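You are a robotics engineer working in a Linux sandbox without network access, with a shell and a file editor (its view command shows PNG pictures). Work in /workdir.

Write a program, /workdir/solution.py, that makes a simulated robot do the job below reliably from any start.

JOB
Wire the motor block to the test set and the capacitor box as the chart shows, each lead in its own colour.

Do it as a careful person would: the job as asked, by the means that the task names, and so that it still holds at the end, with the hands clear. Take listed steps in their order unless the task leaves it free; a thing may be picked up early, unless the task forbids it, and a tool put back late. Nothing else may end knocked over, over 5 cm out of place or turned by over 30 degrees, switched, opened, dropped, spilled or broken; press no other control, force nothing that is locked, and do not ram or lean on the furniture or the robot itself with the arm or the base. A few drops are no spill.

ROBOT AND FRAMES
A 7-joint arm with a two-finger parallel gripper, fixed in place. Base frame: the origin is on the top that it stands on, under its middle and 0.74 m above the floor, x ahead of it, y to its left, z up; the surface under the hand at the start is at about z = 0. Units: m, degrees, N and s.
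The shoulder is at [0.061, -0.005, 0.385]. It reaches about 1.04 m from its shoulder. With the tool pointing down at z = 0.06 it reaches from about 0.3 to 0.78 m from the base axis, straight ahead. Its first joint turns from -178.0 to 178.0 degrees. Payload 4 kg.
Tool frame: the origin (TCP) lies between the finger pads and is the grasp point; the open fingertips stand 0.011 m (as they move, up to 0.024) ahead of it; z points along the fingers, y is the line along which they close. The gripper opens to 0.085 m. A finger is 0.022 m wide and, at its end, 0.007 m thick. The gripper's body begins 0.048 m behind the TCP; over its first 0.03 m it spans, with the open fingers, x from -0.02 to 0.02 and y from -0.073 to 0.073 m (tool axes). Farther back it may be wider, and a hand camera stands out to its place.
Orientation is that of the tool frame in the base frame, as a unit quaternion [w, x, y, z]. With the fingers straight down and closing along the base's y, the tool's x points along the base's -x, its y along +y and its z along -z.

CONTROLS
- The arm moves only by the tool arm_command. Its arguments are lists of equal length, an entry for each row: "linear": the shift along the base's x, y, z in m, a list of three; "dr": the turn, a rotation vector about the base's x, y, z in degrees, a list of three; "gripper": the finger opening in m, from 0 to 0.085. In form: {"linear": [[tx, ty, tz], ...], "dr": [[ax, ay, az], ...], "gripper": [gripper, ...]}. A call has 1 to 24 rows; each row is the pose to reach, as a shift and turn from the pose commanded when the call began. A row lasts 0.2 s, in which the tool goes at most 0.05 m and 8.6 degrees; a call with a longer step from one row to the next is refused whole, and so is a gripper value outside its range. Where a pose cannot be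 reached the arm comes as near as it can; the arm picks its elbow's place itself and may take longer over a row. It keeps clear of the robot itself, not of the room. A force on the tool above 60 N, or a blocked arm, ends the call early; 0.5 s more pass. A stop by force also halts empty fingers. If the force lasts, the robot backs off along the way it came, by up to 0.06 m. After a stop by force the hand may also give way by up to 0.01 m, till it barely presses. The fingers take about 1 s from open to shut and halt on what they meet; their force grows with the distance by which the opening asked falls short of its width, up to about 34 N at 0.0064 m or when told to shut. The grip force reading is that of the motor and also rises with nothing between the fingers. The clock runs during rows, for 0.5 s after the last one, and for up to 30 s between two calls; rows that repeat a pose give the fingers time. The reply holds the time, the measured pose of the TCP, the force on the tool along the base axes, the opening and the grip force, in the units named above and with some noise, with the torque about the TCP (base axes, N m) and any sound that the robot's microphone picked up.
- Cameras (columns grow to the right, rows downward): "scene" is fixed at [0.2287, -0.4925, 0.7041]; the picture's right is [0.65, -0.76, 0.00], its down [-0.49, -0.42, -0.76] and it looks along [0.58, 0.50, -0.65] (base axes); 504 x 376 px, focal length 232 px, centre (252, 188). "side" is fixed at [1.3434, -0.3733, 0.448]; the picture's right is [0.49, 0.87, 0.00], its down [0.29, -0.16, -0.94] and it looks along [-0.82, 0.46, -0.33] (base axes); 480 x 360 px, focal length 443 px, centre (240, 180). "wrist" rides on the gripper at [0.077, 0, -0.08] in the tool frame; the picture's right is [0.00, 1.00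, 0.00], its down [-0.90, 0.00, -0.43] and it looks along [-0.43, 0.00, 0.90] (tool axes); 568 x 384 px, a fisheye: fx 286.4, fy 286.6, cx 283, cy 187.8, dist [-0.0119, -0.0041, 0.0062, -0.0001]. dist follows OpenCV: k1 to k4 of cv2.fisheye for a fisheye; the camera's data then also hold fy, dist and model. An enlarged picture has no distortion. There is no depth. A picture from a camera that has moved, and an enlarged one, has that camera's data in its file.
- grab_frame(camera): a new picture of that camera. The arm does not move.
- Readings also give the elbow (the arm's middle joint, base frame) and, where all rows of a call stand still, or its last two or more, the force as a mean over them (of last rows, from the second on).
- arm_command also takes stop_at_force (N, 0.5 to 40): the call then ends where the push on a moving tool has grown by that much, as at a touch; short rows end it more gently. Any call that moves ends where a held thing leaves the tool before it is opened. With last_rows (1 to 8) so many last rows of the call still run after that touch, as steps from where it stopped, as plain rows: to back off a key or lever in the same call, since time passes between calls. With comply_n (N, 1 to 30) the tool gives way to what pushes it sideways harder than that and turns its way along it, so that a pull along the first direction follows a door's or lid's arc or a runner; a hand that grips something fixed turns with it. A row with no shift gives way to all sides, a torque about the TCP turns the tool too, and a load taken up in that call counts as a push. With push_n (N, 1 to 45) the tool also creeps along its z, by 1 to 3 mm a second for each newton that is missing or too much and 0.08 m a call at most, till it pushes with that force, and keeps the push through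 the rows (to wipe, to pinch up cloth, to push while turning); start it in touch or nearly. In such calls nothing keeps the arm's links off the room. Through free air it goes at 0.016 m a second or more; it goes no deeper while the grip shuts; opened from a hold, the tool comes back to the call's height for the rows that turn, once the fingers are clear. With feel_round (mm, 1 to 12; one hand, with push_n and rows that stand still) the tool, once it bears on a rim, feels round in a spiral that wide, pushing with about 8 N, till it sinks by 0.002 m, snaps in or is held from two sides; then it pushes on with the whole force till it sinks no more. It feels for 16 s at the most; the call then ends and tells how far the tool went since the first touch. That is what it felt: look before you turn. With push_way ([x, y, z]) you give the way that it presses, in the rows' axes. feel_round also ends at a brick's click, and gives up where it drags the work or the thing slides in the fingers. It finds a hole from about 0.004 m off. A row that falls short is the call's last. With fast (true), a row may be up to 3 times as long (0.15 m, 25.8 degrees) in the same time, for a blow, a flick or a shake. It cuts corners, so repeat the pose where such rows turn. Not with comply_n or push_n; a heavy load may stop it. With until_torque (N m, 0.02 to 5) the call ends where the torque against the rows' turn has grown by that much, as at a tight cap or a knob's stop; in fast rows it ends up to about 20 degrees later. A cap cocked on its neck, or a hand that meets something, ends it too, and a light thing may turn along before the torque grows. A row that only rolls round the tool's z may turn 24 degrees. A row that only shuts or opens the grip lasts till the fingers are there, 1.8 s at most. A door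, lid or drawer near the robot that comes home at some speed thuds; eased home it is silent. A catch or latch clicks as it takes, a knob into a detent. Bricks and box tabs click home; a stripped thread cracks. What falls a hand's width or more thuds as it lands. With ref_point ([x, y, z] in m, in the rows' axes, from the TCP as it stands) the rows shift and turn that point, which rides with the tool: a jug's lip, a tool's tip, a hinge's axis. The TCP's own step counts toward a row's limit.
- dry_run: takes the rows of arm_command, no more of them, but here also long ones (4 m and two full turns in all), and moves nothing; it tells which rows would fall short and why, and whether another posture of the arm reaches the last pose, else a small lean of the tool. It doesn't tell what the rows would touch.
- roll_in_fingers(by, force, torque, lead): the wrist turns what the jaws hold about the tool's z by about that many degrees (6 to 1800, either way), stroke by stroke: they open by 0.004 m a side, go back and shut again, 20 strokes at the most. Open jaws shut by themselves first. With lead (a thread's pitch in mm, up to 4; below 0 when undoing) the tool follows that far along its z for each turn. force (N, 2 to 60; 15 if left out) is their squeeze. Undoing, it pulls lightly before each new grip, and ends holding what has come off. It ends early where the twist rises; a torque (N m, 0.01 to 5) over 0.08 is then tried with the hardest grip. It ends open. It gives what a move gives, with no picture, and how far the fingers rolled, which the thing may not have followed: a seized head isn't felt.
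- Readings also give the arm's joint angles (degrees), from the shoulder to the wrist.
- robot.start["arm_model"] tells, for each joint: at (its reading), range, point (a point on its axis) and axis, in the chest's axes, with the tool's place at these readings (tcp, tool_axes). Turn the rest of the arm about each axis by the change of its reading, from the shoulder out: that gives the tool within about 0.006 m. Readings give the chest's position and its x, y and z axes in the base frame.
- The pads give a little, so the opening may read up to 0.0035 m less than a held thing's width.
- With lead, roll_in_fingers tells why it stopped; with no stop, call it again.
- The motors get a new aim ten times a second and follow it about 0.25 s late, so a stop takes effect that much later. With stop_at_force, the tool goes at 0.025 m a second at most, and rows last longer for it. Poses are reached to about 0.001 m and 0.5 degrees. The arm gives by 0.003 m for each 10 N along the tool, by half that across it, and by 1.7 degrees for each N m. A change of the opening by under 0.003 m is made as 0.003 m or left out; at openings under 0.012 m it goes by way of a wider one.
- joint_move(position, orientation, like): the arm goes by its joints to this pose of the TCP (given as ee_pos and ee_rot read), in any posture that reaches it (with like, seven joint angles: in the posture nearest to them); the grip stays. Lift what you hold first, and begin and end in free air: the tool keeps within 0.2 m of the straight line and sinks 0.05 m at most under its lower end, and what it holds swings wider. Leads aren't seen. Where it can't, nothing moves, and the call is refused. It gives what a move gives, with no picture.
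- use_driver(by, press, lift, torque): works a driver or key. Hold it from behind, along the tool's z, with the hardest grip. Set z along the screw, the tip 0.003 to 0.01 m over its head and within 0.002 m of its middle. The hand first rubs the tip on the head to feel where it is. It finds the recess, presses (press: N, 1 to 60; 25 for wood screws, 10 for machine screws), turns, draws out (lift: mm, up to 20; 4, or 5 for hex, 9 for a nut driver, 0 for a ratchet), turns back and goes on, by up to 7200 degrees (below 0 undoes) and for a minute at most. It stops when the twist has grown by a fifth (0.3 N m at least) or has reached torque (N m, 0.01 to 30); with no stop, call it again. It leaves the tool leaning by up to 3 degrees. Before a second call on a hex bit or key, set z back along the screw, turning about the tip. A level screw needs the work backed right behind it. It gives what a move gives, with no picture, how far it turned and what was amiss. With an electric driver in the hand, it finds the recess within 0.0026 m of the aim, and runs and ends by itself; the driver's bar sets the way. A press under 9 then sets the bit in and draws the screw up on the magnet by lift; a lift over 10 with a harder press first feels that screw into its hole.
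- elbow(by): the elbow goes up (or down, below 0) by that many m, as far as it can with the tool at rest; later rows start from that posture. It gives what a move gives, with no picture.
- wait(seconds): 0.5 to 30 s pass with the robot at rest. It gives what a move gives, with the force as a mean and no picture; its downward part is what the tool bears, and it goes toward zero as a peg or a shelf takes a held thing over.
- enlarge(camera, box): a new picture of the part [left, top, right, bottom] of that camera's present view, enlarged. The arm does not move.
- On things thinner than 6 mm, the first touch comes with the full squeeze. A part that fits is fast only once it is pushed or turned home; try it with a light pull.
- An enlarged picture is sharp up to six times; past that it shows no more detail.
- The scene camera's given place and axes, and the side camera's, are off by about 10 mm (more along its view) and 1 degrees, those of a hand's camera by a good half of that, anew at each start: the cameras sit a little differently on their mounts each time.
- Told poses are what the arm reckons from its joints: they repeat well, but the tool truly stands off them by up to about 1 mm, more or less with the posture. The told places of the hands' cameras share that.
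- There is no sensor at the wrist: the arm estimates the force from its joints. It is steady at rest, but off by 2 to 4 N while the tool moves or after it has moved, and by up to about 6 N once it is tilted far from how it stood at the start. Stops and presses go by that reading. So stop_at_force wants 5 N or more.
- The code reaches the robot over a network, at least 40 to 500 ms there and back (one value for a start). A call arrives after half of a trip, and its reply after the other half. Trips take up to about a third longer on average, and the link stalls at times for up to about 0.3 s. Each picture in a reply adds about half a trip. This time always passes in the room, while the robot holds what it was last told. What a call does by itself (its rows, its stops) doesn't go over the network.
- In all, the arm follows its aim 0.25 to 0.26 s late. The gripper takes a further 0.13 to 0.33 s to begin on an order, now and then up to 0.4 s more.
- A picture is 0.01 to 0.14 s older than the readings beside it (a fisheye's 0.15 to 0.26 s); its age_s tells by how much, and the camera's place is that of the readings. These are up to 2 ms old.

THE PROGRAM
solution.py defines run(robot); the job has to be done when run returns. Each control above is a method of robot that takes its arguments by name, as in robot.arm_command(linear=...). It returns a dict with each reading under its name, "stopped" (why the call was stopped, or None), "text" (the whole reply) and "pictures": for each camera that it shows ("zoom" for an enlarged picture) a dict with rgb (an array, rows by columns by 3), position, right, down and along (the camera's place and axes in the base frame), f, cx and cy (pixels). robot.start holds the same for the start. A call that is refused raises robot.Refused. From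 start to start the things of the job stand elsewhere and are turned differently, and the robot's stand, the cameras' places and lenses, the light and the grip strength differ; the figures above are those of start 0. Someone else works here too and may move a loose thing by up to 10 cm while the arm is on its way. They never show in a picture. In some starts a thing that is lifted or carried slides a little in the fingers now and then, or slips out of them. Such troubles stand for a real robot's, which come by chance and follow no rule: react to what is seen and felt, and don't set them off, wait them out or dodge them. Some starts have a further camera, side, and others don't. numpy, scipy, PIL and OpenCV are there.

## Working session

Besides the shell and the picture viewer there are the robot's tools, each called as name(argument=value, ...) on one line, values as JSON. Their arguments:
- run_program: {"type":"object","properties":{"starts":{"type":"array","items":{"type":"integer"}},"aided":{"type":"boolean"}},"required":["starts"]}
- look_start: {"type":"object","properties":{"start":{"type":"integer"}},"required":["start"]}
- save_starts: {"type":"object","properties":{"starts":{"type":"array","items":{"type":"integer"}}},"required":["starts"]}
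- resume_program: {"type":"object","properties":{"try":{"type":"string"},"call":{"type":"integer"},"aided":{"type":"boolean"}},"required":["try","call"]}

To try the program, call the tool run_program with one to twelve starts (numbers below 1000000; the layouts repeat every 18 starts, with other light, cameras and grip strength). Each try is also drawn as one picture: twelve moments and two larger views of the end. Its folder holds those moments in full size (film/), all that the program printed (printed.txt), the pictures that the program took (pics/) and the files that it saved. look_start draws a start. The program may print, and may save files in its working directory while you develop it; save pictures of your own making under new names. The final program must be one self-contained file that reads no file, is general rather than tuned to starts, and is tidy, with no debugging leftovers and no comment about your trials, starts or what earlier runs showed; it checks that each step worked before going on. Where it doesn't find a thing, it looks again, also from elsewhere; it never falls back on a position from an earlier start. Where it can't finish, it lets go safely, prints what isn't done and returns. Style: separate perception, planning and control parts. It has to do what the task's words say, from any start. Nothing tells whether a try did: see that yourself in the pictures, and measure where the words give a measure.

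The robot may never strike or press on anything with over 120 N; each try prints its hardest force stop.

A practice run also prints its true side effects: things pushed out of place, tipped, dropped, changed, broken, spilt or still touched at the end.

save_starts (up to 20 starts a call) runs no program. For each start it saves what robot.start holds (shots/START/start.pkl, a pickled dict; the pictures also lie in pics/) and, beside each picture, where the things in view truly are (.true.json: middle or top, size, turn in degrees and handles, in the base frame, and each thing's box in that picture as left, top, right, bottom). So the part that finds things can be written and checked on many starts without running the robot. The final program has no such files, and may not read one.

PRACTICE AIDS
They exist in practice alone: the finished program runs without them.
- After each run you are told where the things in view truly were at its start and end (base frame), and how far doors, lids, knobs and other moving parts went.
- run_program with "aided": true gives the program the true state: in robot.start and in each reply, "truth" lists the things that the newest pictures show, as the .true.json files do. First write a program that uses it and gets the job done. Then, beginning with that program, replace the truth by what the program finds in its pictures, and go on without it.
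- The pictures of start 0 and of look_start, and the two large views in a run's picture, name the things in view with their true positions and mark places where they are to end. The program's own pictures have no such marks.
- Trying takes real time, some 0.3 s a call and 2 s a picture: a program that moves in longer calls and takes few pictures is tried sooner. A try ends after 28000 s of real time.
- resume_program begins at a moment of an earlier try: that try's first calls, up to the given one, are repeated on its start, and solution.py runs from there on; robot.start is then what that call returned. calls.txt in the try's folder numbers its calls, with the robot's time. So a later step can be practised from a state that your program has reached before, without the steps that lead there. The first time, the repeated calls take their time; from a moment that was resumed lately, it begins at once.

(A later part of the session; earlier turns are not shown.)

```bash
cd /workdir && cat src/40_planning.py
```

```text
# ======================================================================
# Planning: free room for the hand
# ======================================================================

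BOX_SIZES = ((0.031, 0.037, 0.13), (0.025, 0.026, 0.085), (0.030, 0.029, 0.085))  # left, right, height
STAND = np.array([[[-0.2, -0.22, 0.068], [0.122, 0.22, 0.102]], [[-0.2, -0.06, 0.0], [0.112, 0.06, 0.45]],
                  [[-0.2, -0.11, 0.0], [0.09, 0.11, 0.07]]])
OFF_STAND = 0.25
SHOULDER, WRIST_BEHIND = np.array([0.06, 0.0, 0.385]), 0.31
REACH, EASY_REACH = (0.243, 0.727), (0.252, 0.70)  # from the shoulder to the wrist
PAD_HALF_WIDTH, PAD_TIP = 0.011, 0.0235
HEEL = np.array([-PAD_HALF_WIDTH, 0.0, PAD_TIP])  # the pads' lowest corner when the fingers are tilted
CABLE_OPENING, PLUG_OPENING, RELEASE_OPENING, WIDE_OPENING = 0.016, 0.022, 0.026, 0.085
HOVER, SLANT, CARRY_HEIGHT, CLEAR_HEIGHT, STANDOFF = 0.07, 0.03, 0.08, 0.16, 0.006
ROOMY, TIGHT = 0.005, 0.002  # the room that the hand needs by a far view and by a close one


def ring(x, y, z, spacing):
    """Points round a rectangle in the tool's frame; x and y are its spans."""
    xs, ys = (np.linspace(*span, int((span[1] - span[0]) / spacing) + 2) for span in (x, y))
    return [(a, b, z) for a, b in [*product(xs, y), *product(x, ys)]]


@lru_cache
def hand_points(opening):
    """The outline of fingers, gripper, cameras and wrist in the tool's frame."""
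    points = []
    for z in np.r_[PAD_TIP, np.linspace(0.017, -0.079, 13)]:
        across = np.interp(z, [-0.068, -0.048, -0.023, -0.015, 0.017, PAD_TIP],
                           np.array([0.062, 0.048, 0.0305, 0.0135, 0.0135, 0.007])
                           + opening * np.array([0.15, 0.3, 0.5, 0.5, 0.5, 0.5]))
        outer, inner = (np.interp(z, [-0.02, -0.005], [deep, PAD_HALF_WIDTH]) for deep in (0.014, 0.02))
        points += ring((-outer, outer), (-across, across), z, 0.011)
        points += ring((-inner, inner), (-0.7 * across, 0.7 * across), z, 0.03)
    for x, across, near, far in [((-0.06, -0.03), 0.026, 0.078, 0.13), ((0.058, 0.105), 0.02, 0.074, 0.122),
                                 ((0.03, 0.082), 0.047, 0.128, 0.18), ((-0.04, 0.04), 0.042, 0.08, 0.24),
                                 ((-0.05, 0.05), 0.05, 0.24, 0.37)]:
        for z in np.linspace(-near, -far, 5):
            points += ring(x, (-across, across), z, 0.03)
    return np.array(points)


def box_distance(points, boxes):
    """The least distance from any point to any box, given as its two extreme corners."""
    outside = np.maximum(np.maximum(boxes[:, 0] - points[:, None], points[:, None] - boxes[:, 1]), 0)
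    return np.sqrt((outside ** 2).sum(-1).min())


class Bench:
    """The row of boxes. Its own coordinates run to the right, out from the faces, and up."""

    def __init__(self, sockets):
        self.sockets = sockets
        self.inward = unit(np.cross(UP, sockets[-1] - sockets[0]))
        self.right = np.cross(self.inward, UP)
        self.yaw = yaw_of(self.inward)
        self.origin = sockets.mean(0) * [1, 1, 0]
        self.frame = np.column_stack([self.right, -self.inward, UP])
        self.wanted = []
        self.filled = set()
        along = self.local(sockets)[:, 0]
        boxes = [[[along[box[0]] - left, -0.17, 0], [along[box[-1]] + right, 0, height]]
                 for box, (left, right, height) in zip(BOXES, BOX_SIZES)]
        lugs = [[along[4] - 0.046, -0.17, 0], [along[7] + 0.046, -0.007, 0.007]]
        motor = [[along[4] - 0.05, -0.25, 0], [along[7], -0.04, 0.31]]
        chart = [[[along[7], -0.4, 0], [1, -0.06, 0.28]], [[along[9] + 0.06, -0.4, 0], [1, -0.005, 0.28]]]
        self.fixtures = np.array(boxes + [lugs, motor] + chart)
        leans = sorted(range(-32, 33, 4), key=abs)
        self.leans = [min(leans, key=lambda lean: self._strain(socket, lean)) for socket in sockets]

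    def _strain(self, socket, lean):
        """By how much a hand that leans so at a socket is too near the stand or out of easy reach."""
        strains = [0.0]
        for tilt, back in product((43, 47), (0.005, 0.05)):
            axes = tool_axes(self.yaw, tilt, lean)
            position = socket - back * self.inward - axes @ HEEL
            span = wrist_span(position, axes)
            strains += [EASY_REACH[0] - span, span - EASY_REACH[1],
                        0.009 - box_distance(position + hand_points(RELEASE_OPENING) @ axes.T, STAND)]
        return max(strains)

    def local(self, points):
        return (np.asarray(points) - self.origin) @ self.frame

    def place(self, along, out, height=0.0):
        return self.origin + self.frame @ [along, out, height]

    def out(self, points):
        return self.local(points)[..., 1]

    def seated(self, socket, short=0.0):
        """The plug that belongs in a socket, this far short of home."""
        axes = turn(self.leans[socket] * self.inward) @ turn(self.yaw * UP)
        return Plug(self.wanted[socket], self.sockets[socket] - short * self.inward, axes)

    def open_sockets(self, colour):
        return [socket for socket, wanted in enumerate(self.wanted) if wanted == colour and socket not in self.filled]

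    def ready(self, socket):
        return self.seated(socket, PIN_LENGTH + STANDOFF)

    def anchors(self, colour):
        """The plugs of a lead that are in their sockets."""
        return [self.seated(socket) for socket in self.filled if self.wanted[socket] == colour]

    def room(self, poses, opening, held=None, skip=None):
        """The least distance between the hand, on its way through these poses, and what is fixed.

        Plugs in sockets count as fixed, but for the one in the socket `skip`.
        """
        shape = hand_points(opening)
        if held is not None:
            shape = np.vstack([shape, held.at(np.array([PIN_LENGTH, 0.0]))])
        plugs = [self.local(self.sockets[socket]) + [[-0.008, 0, -0.008], [0.008, 0.045, 0.008]]
                 for socket in self.filled - {skip}]
        boxes = np.array([*self.fixtures, *plugs])
        clouds = (position + shape @ axes.T for position, axes in in_steps(poses, 0.02, 10.0))
        return min(min(box_distance(self.local(cloud), boxes), box_distance(cloud, STAND)) for cloud in clouds)

    def route(self, start, goal, opening):
        """Poses that take the empty hand over the leads, away from the stand and clear of what is fixed."""
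        enough = max(min(0.02, self.room([start], opening), self.room([goal], opening)) - 0.003, 0.003)
        options = []
        for height in (0.13, 0.18, 0.24, 0.3, 0.38):
            over = [(np.maximum(position, [OFF_STAND, -np.inf, height]), axes) for position, axes in (start, goal)]
            rooms = [min(self.room(poses, opening), enough) for poses in (over, [start, over[0]], [over[1], goal])]
            options.append((rooms[0], sum(rooms), over))
            if min(rooms) == enough:
                break
        return max(options, key=lambda option: option[:2])[2] + [goal]


def raised(position, height):
    return np.r_[position[:2], max(position[2], height)]


def wrist_span(position, axes):
    return np.linalg.norm(position - WRIST_BEHIND * axes[:, 2] - SHOULDER)


def in_reach(poses):
    return all(REACH[0] < wrist_span(*pose) < REACH[1] for pose in poses)


def ahead_and_up(axes):
    """The level way that the tool is tilted toward, and the upright as the hand's lean tips it."""
    ahead = unit(np.cross(UP, axes[:, 1]))
    return ahead, np.cross(axes[:, 1], ahead)


def descent(position, axes, slant):
    """Three poses that come down to this one: hovering, from `slant` behind it; just above it; there."""
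    ahead, up = ahead_and_up(axes)
    return [(position + HOVER * up - slant * ahead, axes), (position + 0.016 * up, axes), (position, axes)]


def way_out(bench, position, axes, opening):
    """Poses that draw the open hand back along its fingers, as far as there is room for that, and up."""
    backs = [position - back * axes[:, 2] + 0.02 * ahead_and_up(axes)[1] for back in (0.04, 0.02, 0.0)]
    routes = [[(back, axes), (raised(back, CLEAR_HEIGHT), axes)] for back in backs]
    return max(routes, key=lambda poses: (min(bench.room(poses, opening), ROOMY), in_reach(poses)))


# ======================================================================
# Planning: taking a plug to its socket
# ======================================================================

# A grip is the fingers' tilt, and how far the pads' heel is behind the plug's front and below its axis.
BENCH_GRIP, SOCKET_GRIP = (45.0, 0.021, 0.0045), (60.0, 0.017, 0.009)


def grip_route(plug, grip=BENCH_GRIP, floor=0.002, lean=0.0):
    """The descent that puts the pads round a plug from behind and above, no lower than `floor`."""
    tilt, behind, below = grip
    axes = tool_axes(yaw_of(plug.way), tilt + np.clip(plug.pitch, -25, 5), lean)
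    return descent(raised(plug.at(-behind) - below * UP, floor) - axes @ HEEL, axes, SLANT)


def regrip_route(bench, plug, socket):
    """The descent on a plug that stands in its socket, as flat as there is room for: a flat hand pushes best."""
    routes = [grip_route(plug, (tilt, *SOCKET_GRIP[1:]), lean=bench.leans[socket]) for tilt in (SOCKET_GRIP[0], 52, 45)]
    return max(routes, key=lambda poses: (in_reach(poses), min(bench.room(poses, RELEASE_OPENING, skip=socket), 0.003)))


def in_hand(plug, position, axes):
    return Plug(plug.colour, (plug.front - position) @ axes, axes.T @ plug.axes)


def squared(held):
    """A plug in the tool's frame once the pads have shut on it."""
    way, across = unit(held.way * [1, 0, 1]), np.array([0.0, -1.0, 0.0])
    return Plug(held.colour, held.front * [1, 0, 1], np.column_stack([way, across, np.cross(way, across)]))


def in_room(held, position, axes):
    return Plug(held.colour, position + axes @ held.front, axes @ held.axes)


def level_tilt(held):
    """The fingers' tilt at which a held plug is level."""
    return np.degrees(np.arctan2(held.way[2], held.way[0]))


def pose_for(held, goal):
    """The tool's pose that brings a held plug to the goal's pose."""
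    axes = goal.axes @ tool_axes(0, level_tilt(held))
    return goal.front - axes @ held.front, axes


def carry_route(bench, start, held, goal):
    """A low way for a held plug from the tool's pose `start` to the goal, or None.

    It begins by drawing the pin back from under whatever may lie on it.
    """
    end = pose_for(held, goal)
    height = end[0][2] - goal.front[2] + CARRY_HEIGHT
    last = raised(end[0], height) - 0.01 * bench.inward
    halfway = turn(turn_between(start[1], end[1]) / 2) @ start[1]
    for back, bulge in product((SLANT, 0.0), (0.0, 0.03, 0.06, 0.1)):
        first = start[0] - back * heading(yaw_of(start[1][:, 0])) + 0.015 * UP
        poses = [(first, start[1]), (raised(first, height), start[1]),
                 ((raised(first, height) + last) / 2 - bulge * bench.inward, halfway), (last, end[1]), end]
        if bench.room(poses, BODY_WIDTH, held) > TIGHT:
            return poses
    return None


def clutter(plan, plug):
    """Whether something lies on a plug or another plug is in the fingers' way, and whether a cable is."""
    def labels(along, aside):
        return plan.read(plug.front + patch(along, aside) @ plug.axes.T)

    top = labels(range(-28, -1), range(-3, 4))
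    flanks = patch(range(-34, -4), [*range(-19, -9), *range(10, 20)])
    bodies = np.any([ndimage.binary_opening(plan.labels == colour, np.ones((8, 8)))
                     for colour in range(len(COLOURS)) if colour != plug.colour], axis=0)
    crowded = plan.read(plug.front + flanks @ plug.axes.T, bodies.astype(int), 0).sum() > 12
    covered = np.sum((top >= 0) & (top != plug.colour)) > 14
    return covered or crowded, np.sum(labels(range(-30, -11), [*range(-20, -9), *range(10, 21)]) >= 0) > 8


def can_take(bench, plug, margin):
    """Whether the hand has room to come down on a plug, and a fair way to turn it to the boxes."""
    poses = grip_route(plug)
    return (abs(wrap(yaw_of(plug.way) - bench.yaw)) < 140 and -30 < plug.pitch < 17 and in_reach(poses)
            and bench.room(poses, PLUG_OPENING) > margin)


def whole_route(bench, plug, socket):
    """The poses from above a loose plug to its socket's mouth, or None."""
    poses = grip_route(plug)
    route = carry_route(bench, poses[-1], squared(in_hand(plug, *poses[-1])), bench.ready(socket))
    return route and poses + route


def can_plug(bench, plug, socket, margin):
    return can_take(bench, plug, margin) and whole_route(bench, plug, socket) is not None


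@dataclass
class End:
    """A loose end of a lead. Where its plug is hidden, `plug` stands for the last that shows of it."""
    plug: Plug
    socket: int
    seen: bool
    spine: np.ndarray
    ways: np.ndarray


def loose_ends(bench, plan, colour):
    """The ends of a lead that are still to be plugged in, each with the socket on its own side."""
    sockets = bench.open_sockets(colour)
    if not sockets:
        return []
    spine, ways = cable_spine(plan, colour)
    if len(spine) < 5:
        return []
    plugs = [plug for plug in find_plugs(plan, colour)
             if all(np.linalg.norm((plug.front - anchor.front)[:2]) > 0.03 or bench.out(plug.front) > 0.008
                    for anchor in bench.anchors(colour))][:len(sockets)]
    seen = len(plugs)
    while len(plugs) < len(sockets):
        known = plugs + bench.anchors(colour)
        run = run_from(known[-1].middle if known else np.median(spine, axis=0), spine)
        last = spine[np.argmax(np.where(np.isfinite(run), run, 0))]
        axes = turn(yaw_of(last - spine[np.linalg.norm(spine - last, axis=1) < 0.04].mean(0)) * UP)
        plugs.append(Plug(colour, last + 0.015 * axes[:, 0], axes))
    order = np.argsort([plug.middle @ bench.right for plug in plugs])
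    return [End(plugs[k], socket, k < seen, spine, ways) for k, socket in zip(order, sockets)]


# ======================================================================
# Planning: drawing an awkward end into the open
# ======================================================================

OPEN_STRIP = (0.06, 0.19)  # how far from the faces a cable may be laid down
SPRING_BACK = 0.4  # the share of a bend that a released cable undoes


@dataclass
class Pinch:
    """A hold on a cable, `run` behind its plug's front; `way` leads along the cable to the plug."""
    point: np.ndarray
    run: float
    way: np.ndarray
    yaw: float
    tilt: float

    def pose(self, point, yaw):
        axes = tool_axes(yaw, self.tilt)
        return point * [1, 1, 0] - axes @ HEEL, axes

    def descent(self):
        return descent(*self.pose(self.point, self.yaw), slant=0.0)

    def route(self, goal, yaw):
        """Poses that lift the cable, take it to a goal and lower it there with the tool at this heading."""
        (start, axes), (end, end_axes) = self.pose(self.point, self.yaw), self.pose(goal, yaw)
        lift = 0.05 * UP
        return [(start + lift, axes), ((start + end) / 2 + lift, axes), (end + lift, end_axes), (end + 0.005 * UP, end_axes)]

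    def is_free(self, plan, colour, spare):
        """Whether no other lead lies under the fingers, with so many millimetres to spare."""
        tread = patch(range(-6 - spare, 15 + spare, 2), range(-14 - spare, 15 + spare, 2))
        labels = plan.read(self.point + tread @ turn(self.yaw * UP).T)
        return np.sum((labels >= 0) & (labels != colour)) < 2


def pinches(bench, plan, end, runs, best, tried, fussy):
    """The pinches between two runs that the hand has room for, those near the best run first."""
    run = run_from(end.plug.front, end.spine)
    options = []
    for point, way, distance in zip(end.spine, end.ways, run):
        if not runs[0] < distance < runs[1]:
            continue
        close = np.linalg.norm(end.spine - point, axis=1) < 0.02
        way = way * (1 if (distance - run[close]) @ (end.spine[close] - point) @ way > 0 else -1)
        stale = sum(np.linalg.norm(point - old) < 0.015 for old in tried)
        for back, skew, tilt in product((0, 180), (0, -22, 22, -45, 45), (15, 30, 42, 52)):
            yaw = yaw_of(way) + back + skew
            twist = abs(wrap(yaw - bench.yaw))
            cost = (abs(distance - best) + 0.0008 * abs(skew) + 0.0003 * abs(tilt - 25)
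                    + 0.001 * max(twist - 90, 0) + 0.08 * stale)
            if twist < 125:
                options.append((cost, Pinch(point, distance, way, yaw, tilt)))
    for _, pinch in sorted(options, key=lambda option: option[0]):
        poses = pinch.descent()
        if (in_reach(poses) and (not fussy or pinch.is_free(plan, end.plug.colour, spare=2))
                and bench.room(poses[-1:], CABLE_OPENING) > 0.004 and bench.room(poses, CABLE_OPENING) > 0.004):
            yield pinch


def is_slack(bench, end, pinch, goal):
    """Whether the cable is long enough for the pinch to get to the goal."""
    spare = CABLE_LENGTH - pinch.run
    return all(np.linalg.norm(goal - anchor.at(-BODY_LENGTH - BOOT_LENGTH)) < spare
               for anchor in bench.anchors(end.plug.colour))


def lay_route(bench, plan, end, pinch):
    """Poses that lay a cable, pinched near its plug, where that plug will be easy to take, or None.

    A cable that is pushed along its length buckles and throws its plug aside, so that is avoided.
    """
    colour = end.plug.colour
    free = plan.space_for(colour)
    rest = end.spine[np.argmin(np.abs(run_from(end.plug.front, end.spine) - pinch.run - 0.2))]
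    along, now = bench.local(pinch.point)[0], wrap(yaw_of(pinch.way) - bench.yaw)
    options = []
    for shift, out in product(np.arange(-0.16, 0.17, 0.02), np.linspace(*OPEN_STRIP, 12)):
        goal = bench.place(along + shift, out, pinch.point[2])
        move = np.linalg.norm(goal - pinch.point)
        squeeze = np.linalg.norm(pinch.point - rest) - np.linalg.norm(goal - rest)
        if move < 0.025 or squeeze > 0.06 or not is_slack(bench, end, pinch, goal):
            continue
        for angle in np.arange(-100, 101, 20)[np.abs(np.arange(-100, 101, 20) - now) < 100]:
            sprung = angle + SPRING_BACK * wrap(yaw_of(goal - rest) - bench.yaw - angle)
            plug = Plug(colour, goal + pinch.run * heading(bench.yaw + sprung), turn((bench.yaw + sprung) * UP))
            space = plan.read(plug.at(np.linspace(0.01, -0.07, 9)), free, 0)
            cost = (-min(space[:6].min(), 0.03) - 0.5 * min(space.min(), 0.02) + 0.1 * move
                    + 0.4 * max(squeeze - 0.01, 0) + 0.00005 * abs(angle - now) + 0.0003 * max(abs(sprung) - 85, 0))
            if bench.out(plug.front) < OPEN_STRIP[1] and out - pinch.run * np.cos(np.radians(angle)) > 0.03:
                options.append((cost, plug, goal, angle))
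    back = 180 * (heading(pinch.yaw) @ pinch.way < 0)
    for _, plug, goal, angle in sorted(options, key=lambda option: option[0])[:200]:
        poses = pinch.route(goal, bench.yaw + angle + back)
        outcomes = [Plug(colour, plug.front, turn(error * UP) @ plug.axes) for error in (-10, 10)]
        if (abs(wrap(angle + back)) < 130 and in_reach(poses) and all(can_take(bench, laid, 0.012) for laid in outcomes)
                and bench.room(poses, CABLE_OPENING) > 0.003):
            note("  lay: expect", bench.local(plug.front), wrap(yaw_of(plug.way) - bench.yaw))
            return poses
    return None


def haul_route(bench, plan, end, pinch):
    """Poses that pull a cable away from its plug and toward the open, so that the plug trails after, or None."""
    goals = [(pinch.point - length * heading(yaw_of(pinch.way) + bend), bend)
             for length, bend in product((0.11, 0.07), (0, -20, 20, -40, 40, -60, 60))]
    for goal, bend in goals:
        poses = pinch.route(goal, pinch.yaw + bend / 2)
        if (0.1 < bench.out(goal) < OPEN_STRIP[1] and is_slack(bench, end, pinch, goal) and in_reach(poses)
                and bench.room(poses, CABLE_OPENING) > 0.003):
            return poses
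    return None


# A kind of drag is the runs between which to pinch, the best run, and the route that follows.
LAY, HAUL = ((0.058, 0.13), 0.06, lay_route), ((0.058, 0.4), 0.17, haul_route)


def drags(bench, plan, end, kinds, tried=(), fussy=True):
    """Pinches with their routes that would bring an end into the open, the likeliest first."""
    for runs, best, route in kinds:
        for pinch in islice(pinches(bench, plan, end, runs, best, tried, fussy), 0, 18, 3):
            poses = route(bench, plan, end, pinch)
            if poses:
                yield pinch, poses


# ======================================================================
# Planning: the order of the work
# ======================================================================

def ends_in_order(bench, plan, effort, misses):
    """The loose ends in the order in which to deal with them.

    Leads go from the boxes outward, one that is begun before the others, and each begins with
    the end that shoves it the least. An end that lies too close to the boxes is drawn out before
    a plug is set over it. One that has cost effort waits for others.
    """
    ends = [end for colour in range(len(COLOURS)) for end in loose_ends(bench, plan, colour)]
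    covered = {end.socket for end in ends if not end.seen or clutter(plan.near(end.plug.middle, 0.05), end.plug)[0]}
    awkward = {end.socket for end in ends if not can_plug(bench, end.plug, end.socket, ROOMY)}
    shut_in = [end for end in ends if end.socket in awkward and bench.out(end.plug.middle) < 0.08]

    def urgency(end):
        lead = [other for other in ends if other.plug.colour == end.plug.colour]
        outs = [bench.out(other.plug.middle) for other in lead]
        socket = bench.sockets[end.socket]
        inboard = np.sign((end.spine.mean(0) - end.plug.middle) @ bench.right) * bench.right
        shove = (socket - end.plug.middle) @ inboard * (len(lead) - 1)
        score = (min(outs) - 0.2 * len(bench.anchors(end.plug.colour)) + 0.04 * effort[end.socket]
                 - 0.3 * any(other.plug.colour == end.plug.colour for other in shut_in)
                 + 0.05 * shove + 2 * max(shove - 0.09, 0) * (max(outs) > OPEN_STRIP[1]))
        if end.socket in covered | awkward or misses[end.socket]:
            return score + 0.1 * (end.socket in covered) + (0.05 if any(drags(bench, plan, end, [LAY])) else 0.12)
        roofs = any(abs((other.plug.at(-0.05) - socket) @ bench.right) < 0.06 and effort[other.socket] < 3
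                    for other in shut_in)
        return score + 0.5 if roofs else score - 0.4 * any(effort[other.socket] for other in lead)

    return sorted(ends, key=urgency)
```

```bash
cd /workdir && cat dev/lg.sh && grep -n -B8 -A6 "did not come along" runs/014_start12/log.txt | cut -c1-230 | head -90
```

```text
#!/bin/sh
# lg.sh RUN from to : condensed log between rounds
grep -v "^  \[" /workdir/runs/$1/log.txt | grep -E "^(ROUND|serve|pinch|NO DRAG|SETBACK|  lay|  blocked|FELT|SNAG|Trace)" | awk -v a=${2:-0} -v b=${3:-999} '/^ROUND/{r=$2; if(r>=a&&r<=b) printf "\nR%s c%s:", $2,$4; next} r>=a&&r<=b{printf " | %s",$0}' | sed -E 's/ +/ /g; s/ 0\.00[67]\]/]/g; s/ 0\.0[23][0-9]? ?\]/]/g; s/([0-9]{2})\.[0-9]+/\1/g; s/blocked, hemmed/bh/g; s/False/F/g; s/True/T/g; s/serve //g; s/lay: expect/exp/g'; echo
677-  [467] arm_c t=927.9 p=[0.5319, 0.0772, 0.0914] F=[1.23, -1.49, 1.85] g=0.03 q=[-61, 89, -63, 124, -35, -21, 132] 
678-  [468] pic
679-  [469] arm_c t=929.8 p=[0.5318, 0.0774, 0.0914] F=[1.17, -0.96, 2.52] g=0.0159 q=[-61, 89, -63, 124, -35, -21, 132] 
680-  [470] arm_c t=931.4 p=[0.5327, 0.0753, 0.0379] F=[0.8, -1.2, 1.7] g=0.0159 q=[-62, 97, -59, 121, -30, -21, 135] 
681-  [471] arm_c t=933.1 p=[0.533, 0.0757, 0.0233] F=[1.3, -0.3, 5.6] g=0.0159 q=[-62, 99, -58, 119, -29, -20, 137] 
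682-  down [-0.022  0.767  0.164] [ 1.3 -0.3  5.6]
683-  [472] arm_c t=935.1 p=[0.5337, 0.0748, 0.0233] F=[2.82, -2.32, 6.39] g=0.0033 q=[-63, 99, -58, 119, -29, -21, 137] 
684-  [473] arm_c t=939.1 p=[0.5425, 0.064, 0.0704] F=[0.3, 2.2, -2.8] g=0.0037 q=[-62, 89, -59, 120, -35, -15, 134] stopped in row 5: the force on the tool changed by as much as was asked; the commanded pose now lies on the row's
685:SETBACK the lead did not come along
686-  [474] arm_c t=940.2 p=[0.5421, 0.0642, 0.0708] F=[0.51, 2.06, -3.23] g=0.0037 q=[-62, 89, -59, 120, -35, -15, 134] 
687-  [475] arm_c t=942.5 p=[0.5429, 0.062, 0.0308] F=[1.4, -1.9, 3.8] g=0.0037 q=[-62, 95, -57, 117, -30, -15, 135] 
688-  [476] arm_c t=944.8 p=[0.5428, 0.0621, 0.0306] F=[1.79, -1.36, 2.76] g=0.0255 q=[-62, 95, -57, 117, -30, -15, 135] 
689-  [477] arm_c t=951.1 p=[0.5226, 0.0365, 0.1619] F=[0.8, -0.5, -0.1] g=0.0255 q=[-66, 72, -61, 126, -38, -7, 125] 
690-  [478] arm_c t=955.0 p=[0.5049, -0.0485, 0.2382] F=[1.11, -3.15, 1.48] g=0.0851 q=[-26, 32, -17, 98, -5, 52, 105] 
691-resync [-0.083 -2.713  1.395] [0.095 0.383 0.188]
--
713-  [491] arm_c t=979.4 p=[0.53, 0.0656, 0.0946] F=[1.79, -1.13, 1.11] g=0.0303 q=[-49, 78, -60, 132, -28, -43, 97] 
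714-  [492] pic
715-  [493] arm_c t=981.3 p=[0.5301, 0.0656, 0.0947] F=[1.97, -0.93, 1.38] g=0.0155 q=[-49, 78, -60, 132, -28, -43, 97] 
716-  [494] arm_c t=983.0 p=[0.5309, 0.0633, 0.0402] F=[-0.7, -3.1, 0.7] g=0.0155 q=[-50, 87, -56, 129, -21, -45, 99] 
717-  [495] arm_c t=984.7 p=[0.5309, 0.0641, 0.0252] F=[0.9, -2.4, 2.8] g=0.0155 q=[-50, 89, -55, 128, -18, -45, 99] stopped in row 5: the force on the tool changed by as much as was asked; the commanded pose now lies on the row's
718-  down [ 0.408 -0.057  0.376] [ 0.9 -2.4  2.8]
719-  [496] arm_c t=986.5 p=[0.531, 0.0643, 0.0254] F=[0.96, -1.65, 2.93] g=0.0037 q=[-50, 89, -55, 128, -18, -45, 99] 
720-  [497] arm_c t=990.2 p=[0.531, 0.0584, 0.0729] F=[2.2, 2.3, -2.1] g=0.0037 q=[-50, 81, -57, 130, -25, -40, 97] stopped in row 5: the force on the tool changed by as much as was asked; the commanded pose now lies on the row's 
721:SETBACK the lead did not come along
722-  [498] arm_c t=991.2 p=[0.5311, 0.0586, 0.0737] F=[1.87, 3.22, -2.64] g=0.0037 q=[-50, 81, -57, 131, -24, -41, 97] 
723-  [499] arm_c t=993.6 p=[0.5316, 0.0566, 0.0307] F=[2.9, 0.6, 3.0] g=0.0037 q=[-51, 88, -54, 128, -18, -43, 98] 
724-  [500] arm_c t=995.4 p=[0.5322, 0.0559, 0.0309] F=[2.6, -0.16, 2.11] g=0.0255 q=[-51, 88, -54, 128, -18, -43, 98] 
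725-  [501] arm_c t=1001.6 p=[0.5093, 0.0412, 0.1623] F=[1.2, -0.2, 0.9] g=0.0255 q=[-55, 64, -63, 136, -34, -32, 94] 
726-  [502] arm_c t=1005.9 p=[0.4912, -0.0484, 0.2387] F=[2.3, -2.49, -0.07] g=0.0851 q=[-27, 31, -15, 101, -7, 51, 107] 
727-resync [ 1.217 -2.618  1.895] [-0.388  0.705  0.226]
--
749-  [515] arm_c t=1030.9 p=[0.5154, 0.0612, 0.0952] F=[0.68, -0.2, 2.22] g=0.03 q=[-31, 78, -57, 140, -30, -77, 59] 
750-  [516] pic
751-  [517] arm_c t=1032.8 p=[0.5154, 0.0611, 0.0951] F=[1.16, -1.36, 2.2] g=0.0159 q=[-30, 78, -57, 140, -29, -78, 59] 
752-  [518] arm_c t=1034.4 p=[0.516, 0.0574, 0.0406] F=[2.1, 0.0, 2.5] g=0.0159 q=[-31, 87, -50, 137, -20, -79, 59] 
753-  [519] arm_c t=1036.2 p=[0.5161, 0.0577, 0.0258] F=[1.3, -1.9, 4.0] g=0.0159 q=[-31, 89, -48, 136, -17, -79, 59] stopped in row 5: the force on the tool changed by as much as was asked; the commanded pose now lies on the row'
754-  down [-0.184  0.623  0.976] [ 1.3 -1.9  4. ]
755-  [520] arm_c t=1038.0 p=[0.5163, 0.0581, 0.0263] F=[2.42, -0.13, 4.44] g=0.0033 q=[-31, 88, -48, 136, -17, -79, 59] 
756-  [521] arm_c t=1042.2 p=[0.5166, 0.0408, 0.0737] F=[3.1, 2.1, 1.9] g=0.0033 q=[-35, 80, -52, 140, -21, -74, 60] stopped in row 6: the force on the tool changed by as much as was asked; the commanded pose now lies on the row's
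757:SETBACK the lead did not come along
758-  [522] arm_c t=1043.2 p=[0.5164, 0.041, 0.075] F=[3.19, 3.4, 0.79] g=0.0033 q=[-34, 80, -52, 140, -22, -75, 59] 
759-  [523] arm_c t=1045.5 p=[0.5182, 0.0428, 0.0452] F=[2.7, 2.3, 2.8] g=0.0033 q=[-34, 85, -48, 138, -16, -76, 59] stopped in row 3: the force on the tool changed by as much as was asked; the commanded pose now lies on the row's
760-  [524] arm_c t=1047.3 p=[0.5175, 0.0417, 0.0441] F=[1.25, 0.22, 2.75] g=0.0259 q=[-34, 85, -48, 138, -17, -75, 60] 
761-  [525] arm_c t=1052.6 p=[0.5166, 0.0421, 0.159] F=[0.5, -0.1, 2.5] g=0.0263 q=[-37, 64, -61, 142, -36, -65, 60] 
762-  [526] arm_c t=1057.5 p=[0.4741, -0.0464, 0.236] F=[2.02, -1.97, 0.74] g=0.0851 q=[-24, 29, -11, 104, -9, 49, 110] 
763-resync [-0.883 -0.624 -0.805] [0.345 0.151 0.079]
```

```bash
cd /workdir && grep -n -E "ROUND|serve|SETBACK|SNAG|pinch|STOP" runs/014_start6/log.txt | cut -c1-250 | head -120
```

```text
53:ROUND 0 call 35 t=45.3 filled=[] [6, 0, 9, 4, 5, 1, 2, 7, 3, 8]
54:serve brown 6 True [0.323 0.115 0.006] -98
86:ROUND 1 call 57 t=94.2 filled=[6] []
116:ROUND 2 call 79 t=131.2 filled=[6] [0, 9, 4, 5, 3, 2, 7, 1, 8]
117:serve brown 0 True [-0.242  0.007  0.007] 64
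120:pinch [-0.18   0.035  0.007] run 0.068 yaw 63.24 way 63.24 52 to [-0.209  0.109  0.028] 80.0
140:ROUND 3 call 95 t=171.5 filled=[6] [9, 2, 4, 5, 3, 7, 0, 1, 8]
141:serve yellow 9 True [0.465 0.036 0.006] -90
144:pinch [0.405 0.033 0.007] run 0.06 yaw -45.776 way -90.776 42 to [0.398 0.087 0.03 ] -60.0
163:ROUND 4 call 111 t=215.3 filled=[6] [9, 2, 4, 5, 3, 7, 0, 1, 8]
164:serve yellow 9 True [0.459 0.057 0.006] -67
195:ROUND 5 call 132 t=262.0 filled=[6, 9] []
227:ROUND 6 call 157 t=304.7 filled=[6, 9] [0, 4, 2, 5, 3, 1, 7, 8]
228:serve brown 0 True [-0.286  0.091  0.007] 76
259:ROUND 7 call 178 t=348.3 filled=[0, 6, 9] []
290:ROUND 8 call 201 t=387.2 filled=[0, 6, 9] [4, 5, 2, 3, 7, 1, 8]
291:serve yellow 4 True [-0.083  0.007  0.006] 92
293:pinch [0.095 0.083 0.007] run 0.209 yaw 43.591 way 43.591 30 to [0.172 0.164 0.031] 43.591
298:  [207] arm_c t=398.2 p=[0.5284, 0.0653, 0.0264] F=[-0.1, 1.2, 0.2] g=0.0163 q=[-16, 70, -21, 75, 1, 59, 137] stopped in row 5: the force on the tool changed by as much as was asked; the commanded pose now lies on the row's line, as far along as 
314:ROUND 9 call 217 t=426.3 filled=[0, 6, 9] [4, 5, 2, 3, 7, 1, 8]
315:serve yellow 4 True [0.025 0.013 0.007] 22
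318:pinch [0.049 0.071 0.007] run 0.063 yaw 26.684 way 26.684 30 to [0.011 0.108 0.031] 80.0
323:  [223] arm_c t=436.9 p=[0.4811, 0.0757, 0.0264] F=[-2.5, 0.1, 0.6] g=0.016 q=[-20, 64, -21, 94, -7, 40, 131] stopped in row 5: the force on the tool changed by as much as was asked; the commanded pose now lies on the row's line, as far along as 
338:ROUND 10 call 233 t=464.8 filled=[0, 6, 9] [4, 5, 2, 3, 7, 1, 8]
339:serve yellow 4 True [-0.053  0.086  0.006] 60
377:ROUND 11 call 258 t=512.8 filled=[0, 4, 6, 9] [5, 2, 3, 7, 1, 8]
378:serve green 5 True [0.247 0.035 0.006] -90
381:pinch [0.185 0.034 0.007] run 0.062 yaw 42.584 way -92.416 30 to [0.167 0.094 0.031] 120.0
402:ROUND 12 call 276 t=553.7 filled=[0, 4, 6, 9] [5, 2, 3, 7, 8, 1]
403:serve green 5 True [0.22  0.066 0.006] -59
434:ROUND 13 call 297 t=599.5 filled=[0, 4, 5, 6, 9] []
463:ROUND 14 call 319 t=637.2 filled=[0, 4, 5, 6, 9] [2, 3, 7, 8, 1]
464:serve green 2 True [-0.292  0.071  0.006] 107
467:pinch [-0.235  0.052  0.007] run 0.061 yaw 66.439 way 111.439 52 to [-0.225  0.149  0.028] 60.0
472:  [325] arm_c t=649.2 p=[0.2075, 0.0929, 0.0234] F=[-1.6, 0.6, -1.4] g=0.0156 q=[-17, 73, -21, 113, 4, 43, 153] stopped in row 5: the force on the tool changed by as much as was asked; the commanded pose now lies on the row's line, as far along a
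485:ROUND 15 call 335 t=676.7 filled=[0, 4, 5, 6, 9] [2, 3, 1, 7, 8]
486:serve green 2 True [-0.254  0.069  0.006] 29
499:  [345] arm_c t=698.1 p=[0.2609, 0.0859, 0.0995] F=[-5.5, -0.1, -4.8] g=0.0127 q=[-56, 64, -34, 139, -16, 12, 139] stopped in row 12: the force on the tool changed by as much as was asked; the commanded pose now lies on the row's line, as far alo
500:SETBACK the lead did not come along
502:  [347] arm_c t=701.8 p=[0.2562, 0.0538, 0.1066] F=[-5.1, 2.4, -3.4] g=0.0127 q=[-60, 60, -31, 136, -13, 20, 139] stopped in row 3: the force on the tool changed by as much as was asked; the commanded pose now lies on the row's line, as far along
513:ROUND 16 call 356 t=723.3 filled=[0, 4, 5, 6, 9] [2, 3, 1, 7, 8]
514:serve green 2 True [-0.179  0.066  0.007] 5
523:serve red 3 True [-0.088  0.174  0.007] 84
560:ROUND 17 call 386 t=780.9 filled=[0, 3, 4, 5, 6, 9] [2, 8, 7, 1]
561:serve green 2 True [-0.18   0.064  0.006] 5
574:  [396] arm_c t=797.5 p=[0.252, 0.0275, 0.0775] F=[-5.3, 2.4, -3.5] g=0.0127 q=[-65, 65, -27, 135, -11, 18, 149] stopped in row 5: the force on the tool changed by as much as was asked; the commanded pose now lies on the row's line, as far along 
575:SETBACK the lead did not come along
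577:  [398] arm_c t=800.5 p=[0.247, 0.0338, 0.0986] F=[-6.3, 3.4, -5.0] g=0.0127 q=[-65, 62, -29, 137, -12, 19, 148] stopped in row 3: the force on the tool changed by as much as was asked; the commanded pose now lies on the row's line, as far along 
580:  [401] arm_c t=809.0 p=[0.2457, 0.0087, 0.0893] F=[-5.2, 5.0, -5.0] g=0.0253 q=[-67, 62, -27, 133, -9, 24, 149] stopped in row 5: the force on the tool changed by as much as was asked; the commanded pose now lies on the row's line, as far along 
581:SNAG [0.246 0.009 0.089] [-5.2  5.  -5. ]
595:ROUND 18 call 410 t=831.9 filled=[0, 3, 4, 5, 6, 9] [8, 2, 7, 1]
596:serve red 8 True [0.327 0.209 0.006] -96
636:ROUND 19 call 437 t=886.8 filled=[0, 3, 4, 5, 6, 8, 9] [2, 1, 7]
637:serve green 2 True [-0.185  0.087  0.006] 2
650:  [447] arm_c t=902.9 p=[0.241, 0.0082, 0.0641] F=[-5.2, 4.0, -4.3] g=0.0131 q=[-70, 66, -26, 136, -8, 14, 148] stopped in row 4: the force on the tool changed by as much as was asked; the commanded pose now lies on the row's line, as far along a
651:SETBACK the lead did not come along
653:  [449] arm_c t=905.9 p=[0.2395, 0.0154, 0.0847] F=[-5.9, 7.3, -4.5] g=0.0131 q=[-71, 63, -28, 138, -9, 15, 147] stopped in row 3: the force on the tool changed by as much as was asked; the commanded pose now lies on the row's line, as far along 
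656:  [452] arm_c t=912.8 p=[0.2366, 0.0, 0.0677] F=[-3.7, 3.7, -1.8] g=0.0256 q=[-72, 66, -26, 135, -5, 17, 146] stopped in row 3: the force on the tool changed by as much as was asked; the commanded pose now lies on the row's line, as far along as 
657:SNAG [0.237 0.    0.068] [-3.7  3.7 -1.8]
670:ROUND 20 call 461 t=936.3 filled=[0, 3, 4, 5, 6, 8, 9] [1, 2, 7]
671:serve blue 1 True [-0.312  0.199  0.006] 89
703:ROUND 21 call 483 t=983.3 filled=[0, 1, 3, 4, 5, 6, 8, 9] []
732:ROUND 22 call 505 t=1020.4 filled=[0, 1, 3, 4, 5, 6, 8, 9] [7, 2]
733:serve blue 7 True [0.208 0.169 0.006] -116
771:ROUND 23 call 531 t=1073.5 filled=[0, 1, 3, 4, 5, 6, 7, 8, 9] [2]
772:serve green 2 True [-0.19   0.108  0.006] -2
775:pinch [-0.19   0.168  0.007] run 0.061 yaw 31.731 way 31.731 30 to [-0.208  0.192  0.031] 40.0
780:  [537] arm_c t=1083.9 p=[0.2421, -0.0202, 0.0264] F=[-1.4, 0.9, 0.9] g=0.0163 q=[-42, 60, -15, 131, 0, 16, 152] stopped in row 5: the force on the tool changed by as much as was asked; the commanded pose now lies on the row's line, as far along 
793:ROUND 24 call 547 t=1107.8 filled=[0, 1, 3, 4, 5, 6, 7, 8, 9] [2]
794:serve green 2 True [-0.248  0.145  0.006] 35
825:ROUND 25 call 568 t=1153.5 filled=[0, 1, 2, 3, 4, 5, 6, 7, 8, 9] []
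853:ROUND 26 call 590 t=1191.5 filled=[0, 1, 2, 3, 4, 5, 6, 7, 8, 9] []
```

```bash
cd /workdir && sed -n '486,512p;561,594p;637,669p' runs/014_start6/log.txt | cut -c1-170; ls runs/014_start6 | head -20; ls runs/014_start6/film
```

```text
serve green 2 True [-0.254  0.069  0.006] 29
  [336] dry every row is in reach
  [337] arm_c t=681.1 p=[0.2497, 0.0524, 0.0962] F=[-1.45, 1.62, -2.77] g=0.0851 q=[-42, 58, -22, 127, -11, 34, 154] 
  [338] pic
  [339] arm_c t=683.0 p=[0.2055, 0.0281, 0.0961] F=[-1.38, 1.19, -3.54] g=0.0405 q=[-49, 58, -21, 132, -4, 31, 154] 
  [340] pic
inspect [-254.094   70.256    6.838] yaw 28.7 pitch -3.496 roll 0.778 0.846
  blocked, hemmed False True
  [341] arm_c t=685.1 p=[0.2054, 0.0279, 0.0969] F=[-0.74, 1.23, -3.64] g=0.0224 q=[-50, 58, -21, 132, -4, 31, 154] 
  [342] arm_c t=686.9 p=[0.1906, 0.0545, 0.0455] F=[-0.4, 0.9, -0.5] g=0.0224 q=[-46, 67, -21, 137, 0, 13, 149] 
  [343] arm_c t=688.5 p=[0.1909, 0.0545, 0.0296] F=[-2.7, 0.6, -2.0] g=0.0224 q=[-45, 70, -20, 136, 1, 12, 149] 
  down [-0.25  -0.154  0.211] [-2.7  0.6 -2. ]
  [344] arm_c t=690.2 p=[0.1908, 0.0545, 0.0296] F=[-2.73, 0.43, -2.09] g=0.0127 q=[-45, 70, -20, 136, 1, 12, 149] 
  [345] arm_c t=698.1 p=[0.2609, 0.0859, 0.0995] F=[-5.5, -0.1, -4.8] g=0.0127 q=[-56, 64, -34, 139, -16, 12, 139] stopped in row 12: the force on the tool changed by as 
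SETBACK the lead did not come along
  [346] arm_c t=699.1 p=[0.261, 0.0859, 0.0995] F=[-5.43, -0.23, -4.77] g=0.0127 q=[-56, 64, -34, 139, -16, 12, 139] 
  [347] arm_c t=701.8 p=[0.2562, 0.0538, 0.1066] F=[-5.1, 2.4, -3.4] g=0.0127 q=[-60, 60, -31, 136, -13, 20, 139] stopped in row 3: the force on the tool changed by as mu
  [348] arm_c t=705.5 p=[0.2569, 0.0537, 0.029] F=[-4.8, 0.1, -0.8] g=0.0127 q=[-58, 74, -27, 132, -8, 12, 141] 
  [349] arm_c t=707.0 p=[0.2567, 0.0538, 0.0291] F=[-4.42, -0.04, -0.69] g=0.026 q=[-58, 74, -27, 132, -8, 12, 141] 
  [350] arm_c t=713.2 p=[0.2619, 0.0255, 0.1601] F=[-1.6, 0.1, -4.3] g=0.026 q=[-64, 49, -33, 133, -13, 34, 138] 
  [351] arm_c t=716.9 p=[0.4906, -0.0459, 0.2373] F=[-2.23, 1.27, -1.15] g=0.0847 q=[-31, 32, -22, 101, -1, 50, 102] 
  [352] pic
  [353] arm_c t=719.6 p=[0.6996, -0.046, 0.2368] F=[-1.69, -0.47, -1.5] g=0.0847 q=[-16, 56, -17, 49, 1, 76, 96] 
  [354] pic
  [355] arm_c t=723.3 p=[0.2806, -0.046, 0.2366] F=[-0.18, -0.17, -2.34] g=0.0847 q=[-51, 12, -25, 135, -11, 40, 124] 
  [356] pic
stock {0: (1.0, 0.94), 4: (0.0, 0.99), 5: (0.0, 0.99), 6: (-0.0, 0.96), 9: (0.3, 0.96)}
serve green 2 True [-0.18   0.064  0.006] 5
  [387] dry every row is in reach
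  [388] arm_c t=784.8 p=[0.3067, 0.0304, 0.0964] F=[-2.56, 0.34, -2.84] g=0.0851 q=[-56, 59, -28, 128, -19, 27, 149] 
  [389] pic
  [390] arm_c t=786.6 p=[0.2568, 0.0258, 0.0965] F=[-2.22, 0.93, -3.52] g=0.0395 q=[-62, 60, -27, 134, -16, 23, 153] 
  [391] pic
inspect [-179.389   66.866    7.319] yaw 3.171 pitch 0.369 roll -7.359 0.9
  blocked, hemmed False True
  [392] arm_c t=788.7 p=[0.2569, 0.0258, 0.0965] F=[-2.22, 0.86, -3.66] g=0.0217 q=[-62, 60, -27, 134, -16, 23, 153] 
  [393] arm_c t=790.5 p=[0.2538, 0.0538, 0.0446] F=[-2.2, 0.1, -1.9] g=0.0217 q=[-62, 73, -28, 135, -11, 10, 149] 
  [394] arm_c t=792.0 p=[0.254, 0.0536, 0.0287] F=[-3.2, 0.4, -1.2] g=0.0217 q=[-61, 75, -27, 134, -10, 9, 150] 
  down [ 0.074  0.693 -0.138] [-3.2  0.4 -1.2]
  [395] arm_c t=793.8 p=[0.254, 0.0536, 0.0286] F=[-3.13, 0.56, -1.2] g=0.0131 q=[-61, 75, -27, 134, -10, 9, 150] 
  [396] arm_c t=797.5 p=[0.252, 0.0275, 0.0775] F=[-5.3, 2.4, -3.5] g=0.0127 q=[-65, 65, -27, 135, -11, 18, 149] stopped in row 5: the force on the tool changed by as muc
SETBACK the lead did not come along
  [397] arm_c t=798.4 p=[0.252, 0.0275, 0.0775] F=[-5.41, 2.43, -3.62] g=0.0127 q=[-65, 65, -27, 135, -11, 18, 149] 
  [398] arm_c t=800.5 p=[0.247, 0.0338, 0.0986] F=[-6.3, 3.4, -5.0] g=0.0127 q=[-65, 62, -29, 137, -12, 19, 148] stopped in row 3: the force on the tool changed by as muc
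  [399] arm_c t=803.8 p=[0.248, 0.0326, 0.0298] F=[-2.7, 0.4, -1.8] g=0.0127 q=[-64, 74, -25, 132, -8, 13, 150] 
  [400] arm_c t=805.4 p=[0.248, 0.0325, 0.0299] F=[-2.58, 0.37, -1.53] g=0.026 q=[-64, 74, -25, 132, -8, 13, 150] 
  [401] arm_c t=809.0 p=[0.2457, 0.0087, 0.0893] F=[-5.2, 5.0, -5.0] g=0.0253 q=[-67, 62, -27, 133, -9, 24, 149] stopped in row 5: the force on the tool changed by as muc
SNAG [0.246 0.009 0.089] [-5.2  5.  -5. ]
  [402] arm_c t=809.9 p=[0.2457, 0.0086, 0.0893] F=[-5.12, 4.93, -5.06] g=0.0256 q=[-67, 62, -27, 133, -9, 24, 149] 
  [403] arm_c t=814.8 p=[0.3531, 0.0285, 0.0851] F=[-3.9, -0.2, -1.9] g=0.026 q=[-31, 46, -22, 133, -21, 8, 126] 
  [404] arm_c t=822.6 p=[0.3523, -0.0335, 0.2541] F=[-1.3, 0.8, -2.5] g=0.026 q=[-40, 18, -18, 122, -16, 49, 124] 
  [405] arm_c t=825.5 p=[0.4757, -0.0473, 0.2367] F=[-4.1, 2.04, -0.77] g=0.0851 q=[-25, 29, -13, 104, -8, 50, 109] 
resync [ 0.705 -1.489 -0.105] [0.014 0.161 0.012]
  [406] pic
  [407] arm_c t=828.2 p=[0.6849, -0.0458, 0.2363] F=[-1.79, 1.81, -0.45] g=0.0851 q=[-15, 54, -10, 54, -5, 74, 100] 
  [408] pic
  [409] arm_c t=831.9 p=[0.2652, -0.046, 0.2369] F=[-1.06, -0.21, -1.28] g=0.0851 q=[-44, 9, -16, 137, -14, 40, 129] 
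  [410] pic
stock {0: (1.0, 0.93), 3: (0.1, 0.99), 4: (0.0, 1.0), 5: (-0.1, 1.0), 6: (-0.1, 0.96), 9: (-0.1, 0.96)}
  lay: expect [-0.268  0.158  0.007] 71.348
  lay: expect [-0.3    0.173  0.007] 85.021
serve green 2 True [-0.185  0.087  0.006] 2
  [438] dry every row is in reach
  [439] arm_c t=891.1 p=[0.2981, 0.0044, 0.0962] F=[-1.96, 0.46, -2.13] g=0.0851 q=[-64, 61, -31, 127, -10, 28, 142] 
  [440] pic
  [441] arm_c t=892.9 p=[0.2487, 0.0029, 0.0963] F=[-1.0, 0.53, -2.79] g=0.0405 q=[-69, 60, -28, 133, -7, 25, 146] 
  [442] pic
inspect [-184.603   89.483    6.359] yaw -2.104 pitch -1.645 roll 0.55 0.904
  blocked, hemmed True True
  [443] arm_c t=894.9 p=[0.2487, 0.0029, 0.0963] F=[-1.01, 0.58, -2.72] g=0.0224 q=[-69, 60, -28, 133, -7, 25, 146] 
  [444] arm_c t=896.7 p=[0.2459, 0.0309, 0.0447] F=[-3.4, -0.6, -1.8] g=0.0224 q=[-68, 72, -27, 137, -7, 7, 146] 
  [445] arm_c t=898.2 p=[0.2463, 0.0307, 0.0289] F=[-2.6, -0.6, -1.0] g=0.0224 q=[-67, 74, -26, 136, -6, 6, 146] 
  down [ 0.319 -0.432 -0.239] [-2.6 -0.6 -1. ]
  [446] arm_c t=899.8 p=[0.2464, 0.0307, 0.0289] F=[-2.36, -0.95, -0.56] g=0.0131 q=[-67, 74, -26, 136, -6, 6, 146] 
  [447] arm_c t=902.9 p=[0.241, 0.0082, 0.0641] F=[-5.2, 4.0, -4.3] g=0.0131 q=[-70, 66, -26, 136, -8, 14, 148] stopped in row 4: the force on the tool changed by as much
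SETBACK the lead did not come along
  [448] arm_c t=903.8 p=[0.241, 0.0081, 0.0641] F=[-5.32, 4.28, -4.34] g=0.0131 q=[-70, 66, -26, 136, -8, 14, 148] 
  [449] arm_c t=905.9 p=[0.2395, 0.0154, 0.0847] F=[-5.9, 7.3, -4.5] g=0.0131 q=[-71, 63, -28, 138, -9, 15, 147] stopped in row 3: the force on the tool changed by as muc
  [450] arm_c t=908.6 p=[0.2408, 0.0129, 0.0298] F=[-3.3, -0.6, -2.1] g=0.0131 q=[-69, 73, -25, 134, -5, 10, 148] 
  [451] arm_c t=910.2 p=[0.2407, 0.0129, 0.0299] F=[-3.39, -0.73, -2.09] g=0.026 q=[-69, 73, -25, 134, -5, 10, 148] 
  [452] arm_c t=912.8 p=[0.2366, 0.0, 0.0677] F=[-3.7, 3.7, -1.8] g=0.0256 q=[-72, 66, -26, 135, -5, 17, 146] stopped in row 3: the force on the tool changed by as much a
SNAG [0.237 0.    0.068] [-3.7  3.7 -1.8]
  [453] arm_c t=913.8 p=[0.2366, 0.0, 0.0678] F=[-3.81, 3.78, -1.77] g=0.0256 q=[-72, 66, -26, 135, -5, 17, 146] 
  [454] arm_c t=919.1 p=[0.3532, 0.0275, 0.0843] F=[-2.3, 0.6, -1.1] g=0.026 q=[-32, 46, -23, 133, -18, 7, 123] 
  [455] arm_c t=926.9 p=[0.3525, -0.0345, 0.2533] F=[-0.9, 0.5, -3.4] g=0.026 q=[-41, 18, -19, 123, -16, 48, 124] 
  [456] arm_c t=929.9 p=[0.5063, -0.048, 0.2362] F=[-1.68, 0.2, -0.03] g=0.0851 q=[-25, 33, -15, 98, -6, 52, 105] 
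resync [ 1.305 -2.185 -0.605] [0.265 0.071 0.083]
  [457] pic
  [458] arm_c t=932.6 p=[0.7144, -0.0454, 0.2363] F=[-0.53, 0.75, -0.86] g=0.0851 q=[-14, 58, -12, 44, -2, 79, 98] 
  [459] pic
  [460] arm_c t=936.3 p=[0.2946, -0.0457, 0.2374] F=[-1.25, 0.76, -1.33] g=0.0851 q=[-43, 12, -19, 133, -12, 40, 124] 
  [461] pic
stock {0: (0.9, 0.94), 3: (0.1, 0.98), 4: (0.3, 0.99), 5: (0.1, 1.0), 6: (0.1, 1.0), 8: (0.4, 0.99), 9: (0.2, 0.9)}
  lay: expect [-0.258  0.106  0.007] 51.468
calls.txt
film
film.png
log.txt
p004.pkl
p005.pkl
p006.pkl
p007.pkl
p009.pkl
p011.pkl
p013.pkl
p015.pkl
p017.pkl
p019.pkl
p021.pkl
p023.pkl
p025.pkl
p027.pkl
p031.pkl
p033.pkl
00_0s.png
01_37s.png
02_85s.png
03_125s.png
04_190s.png
05_271s.png
06_420s.png
07_580s.png
08_755s.png
09_887s.png
10_1045s.png
11_1192s.png
```

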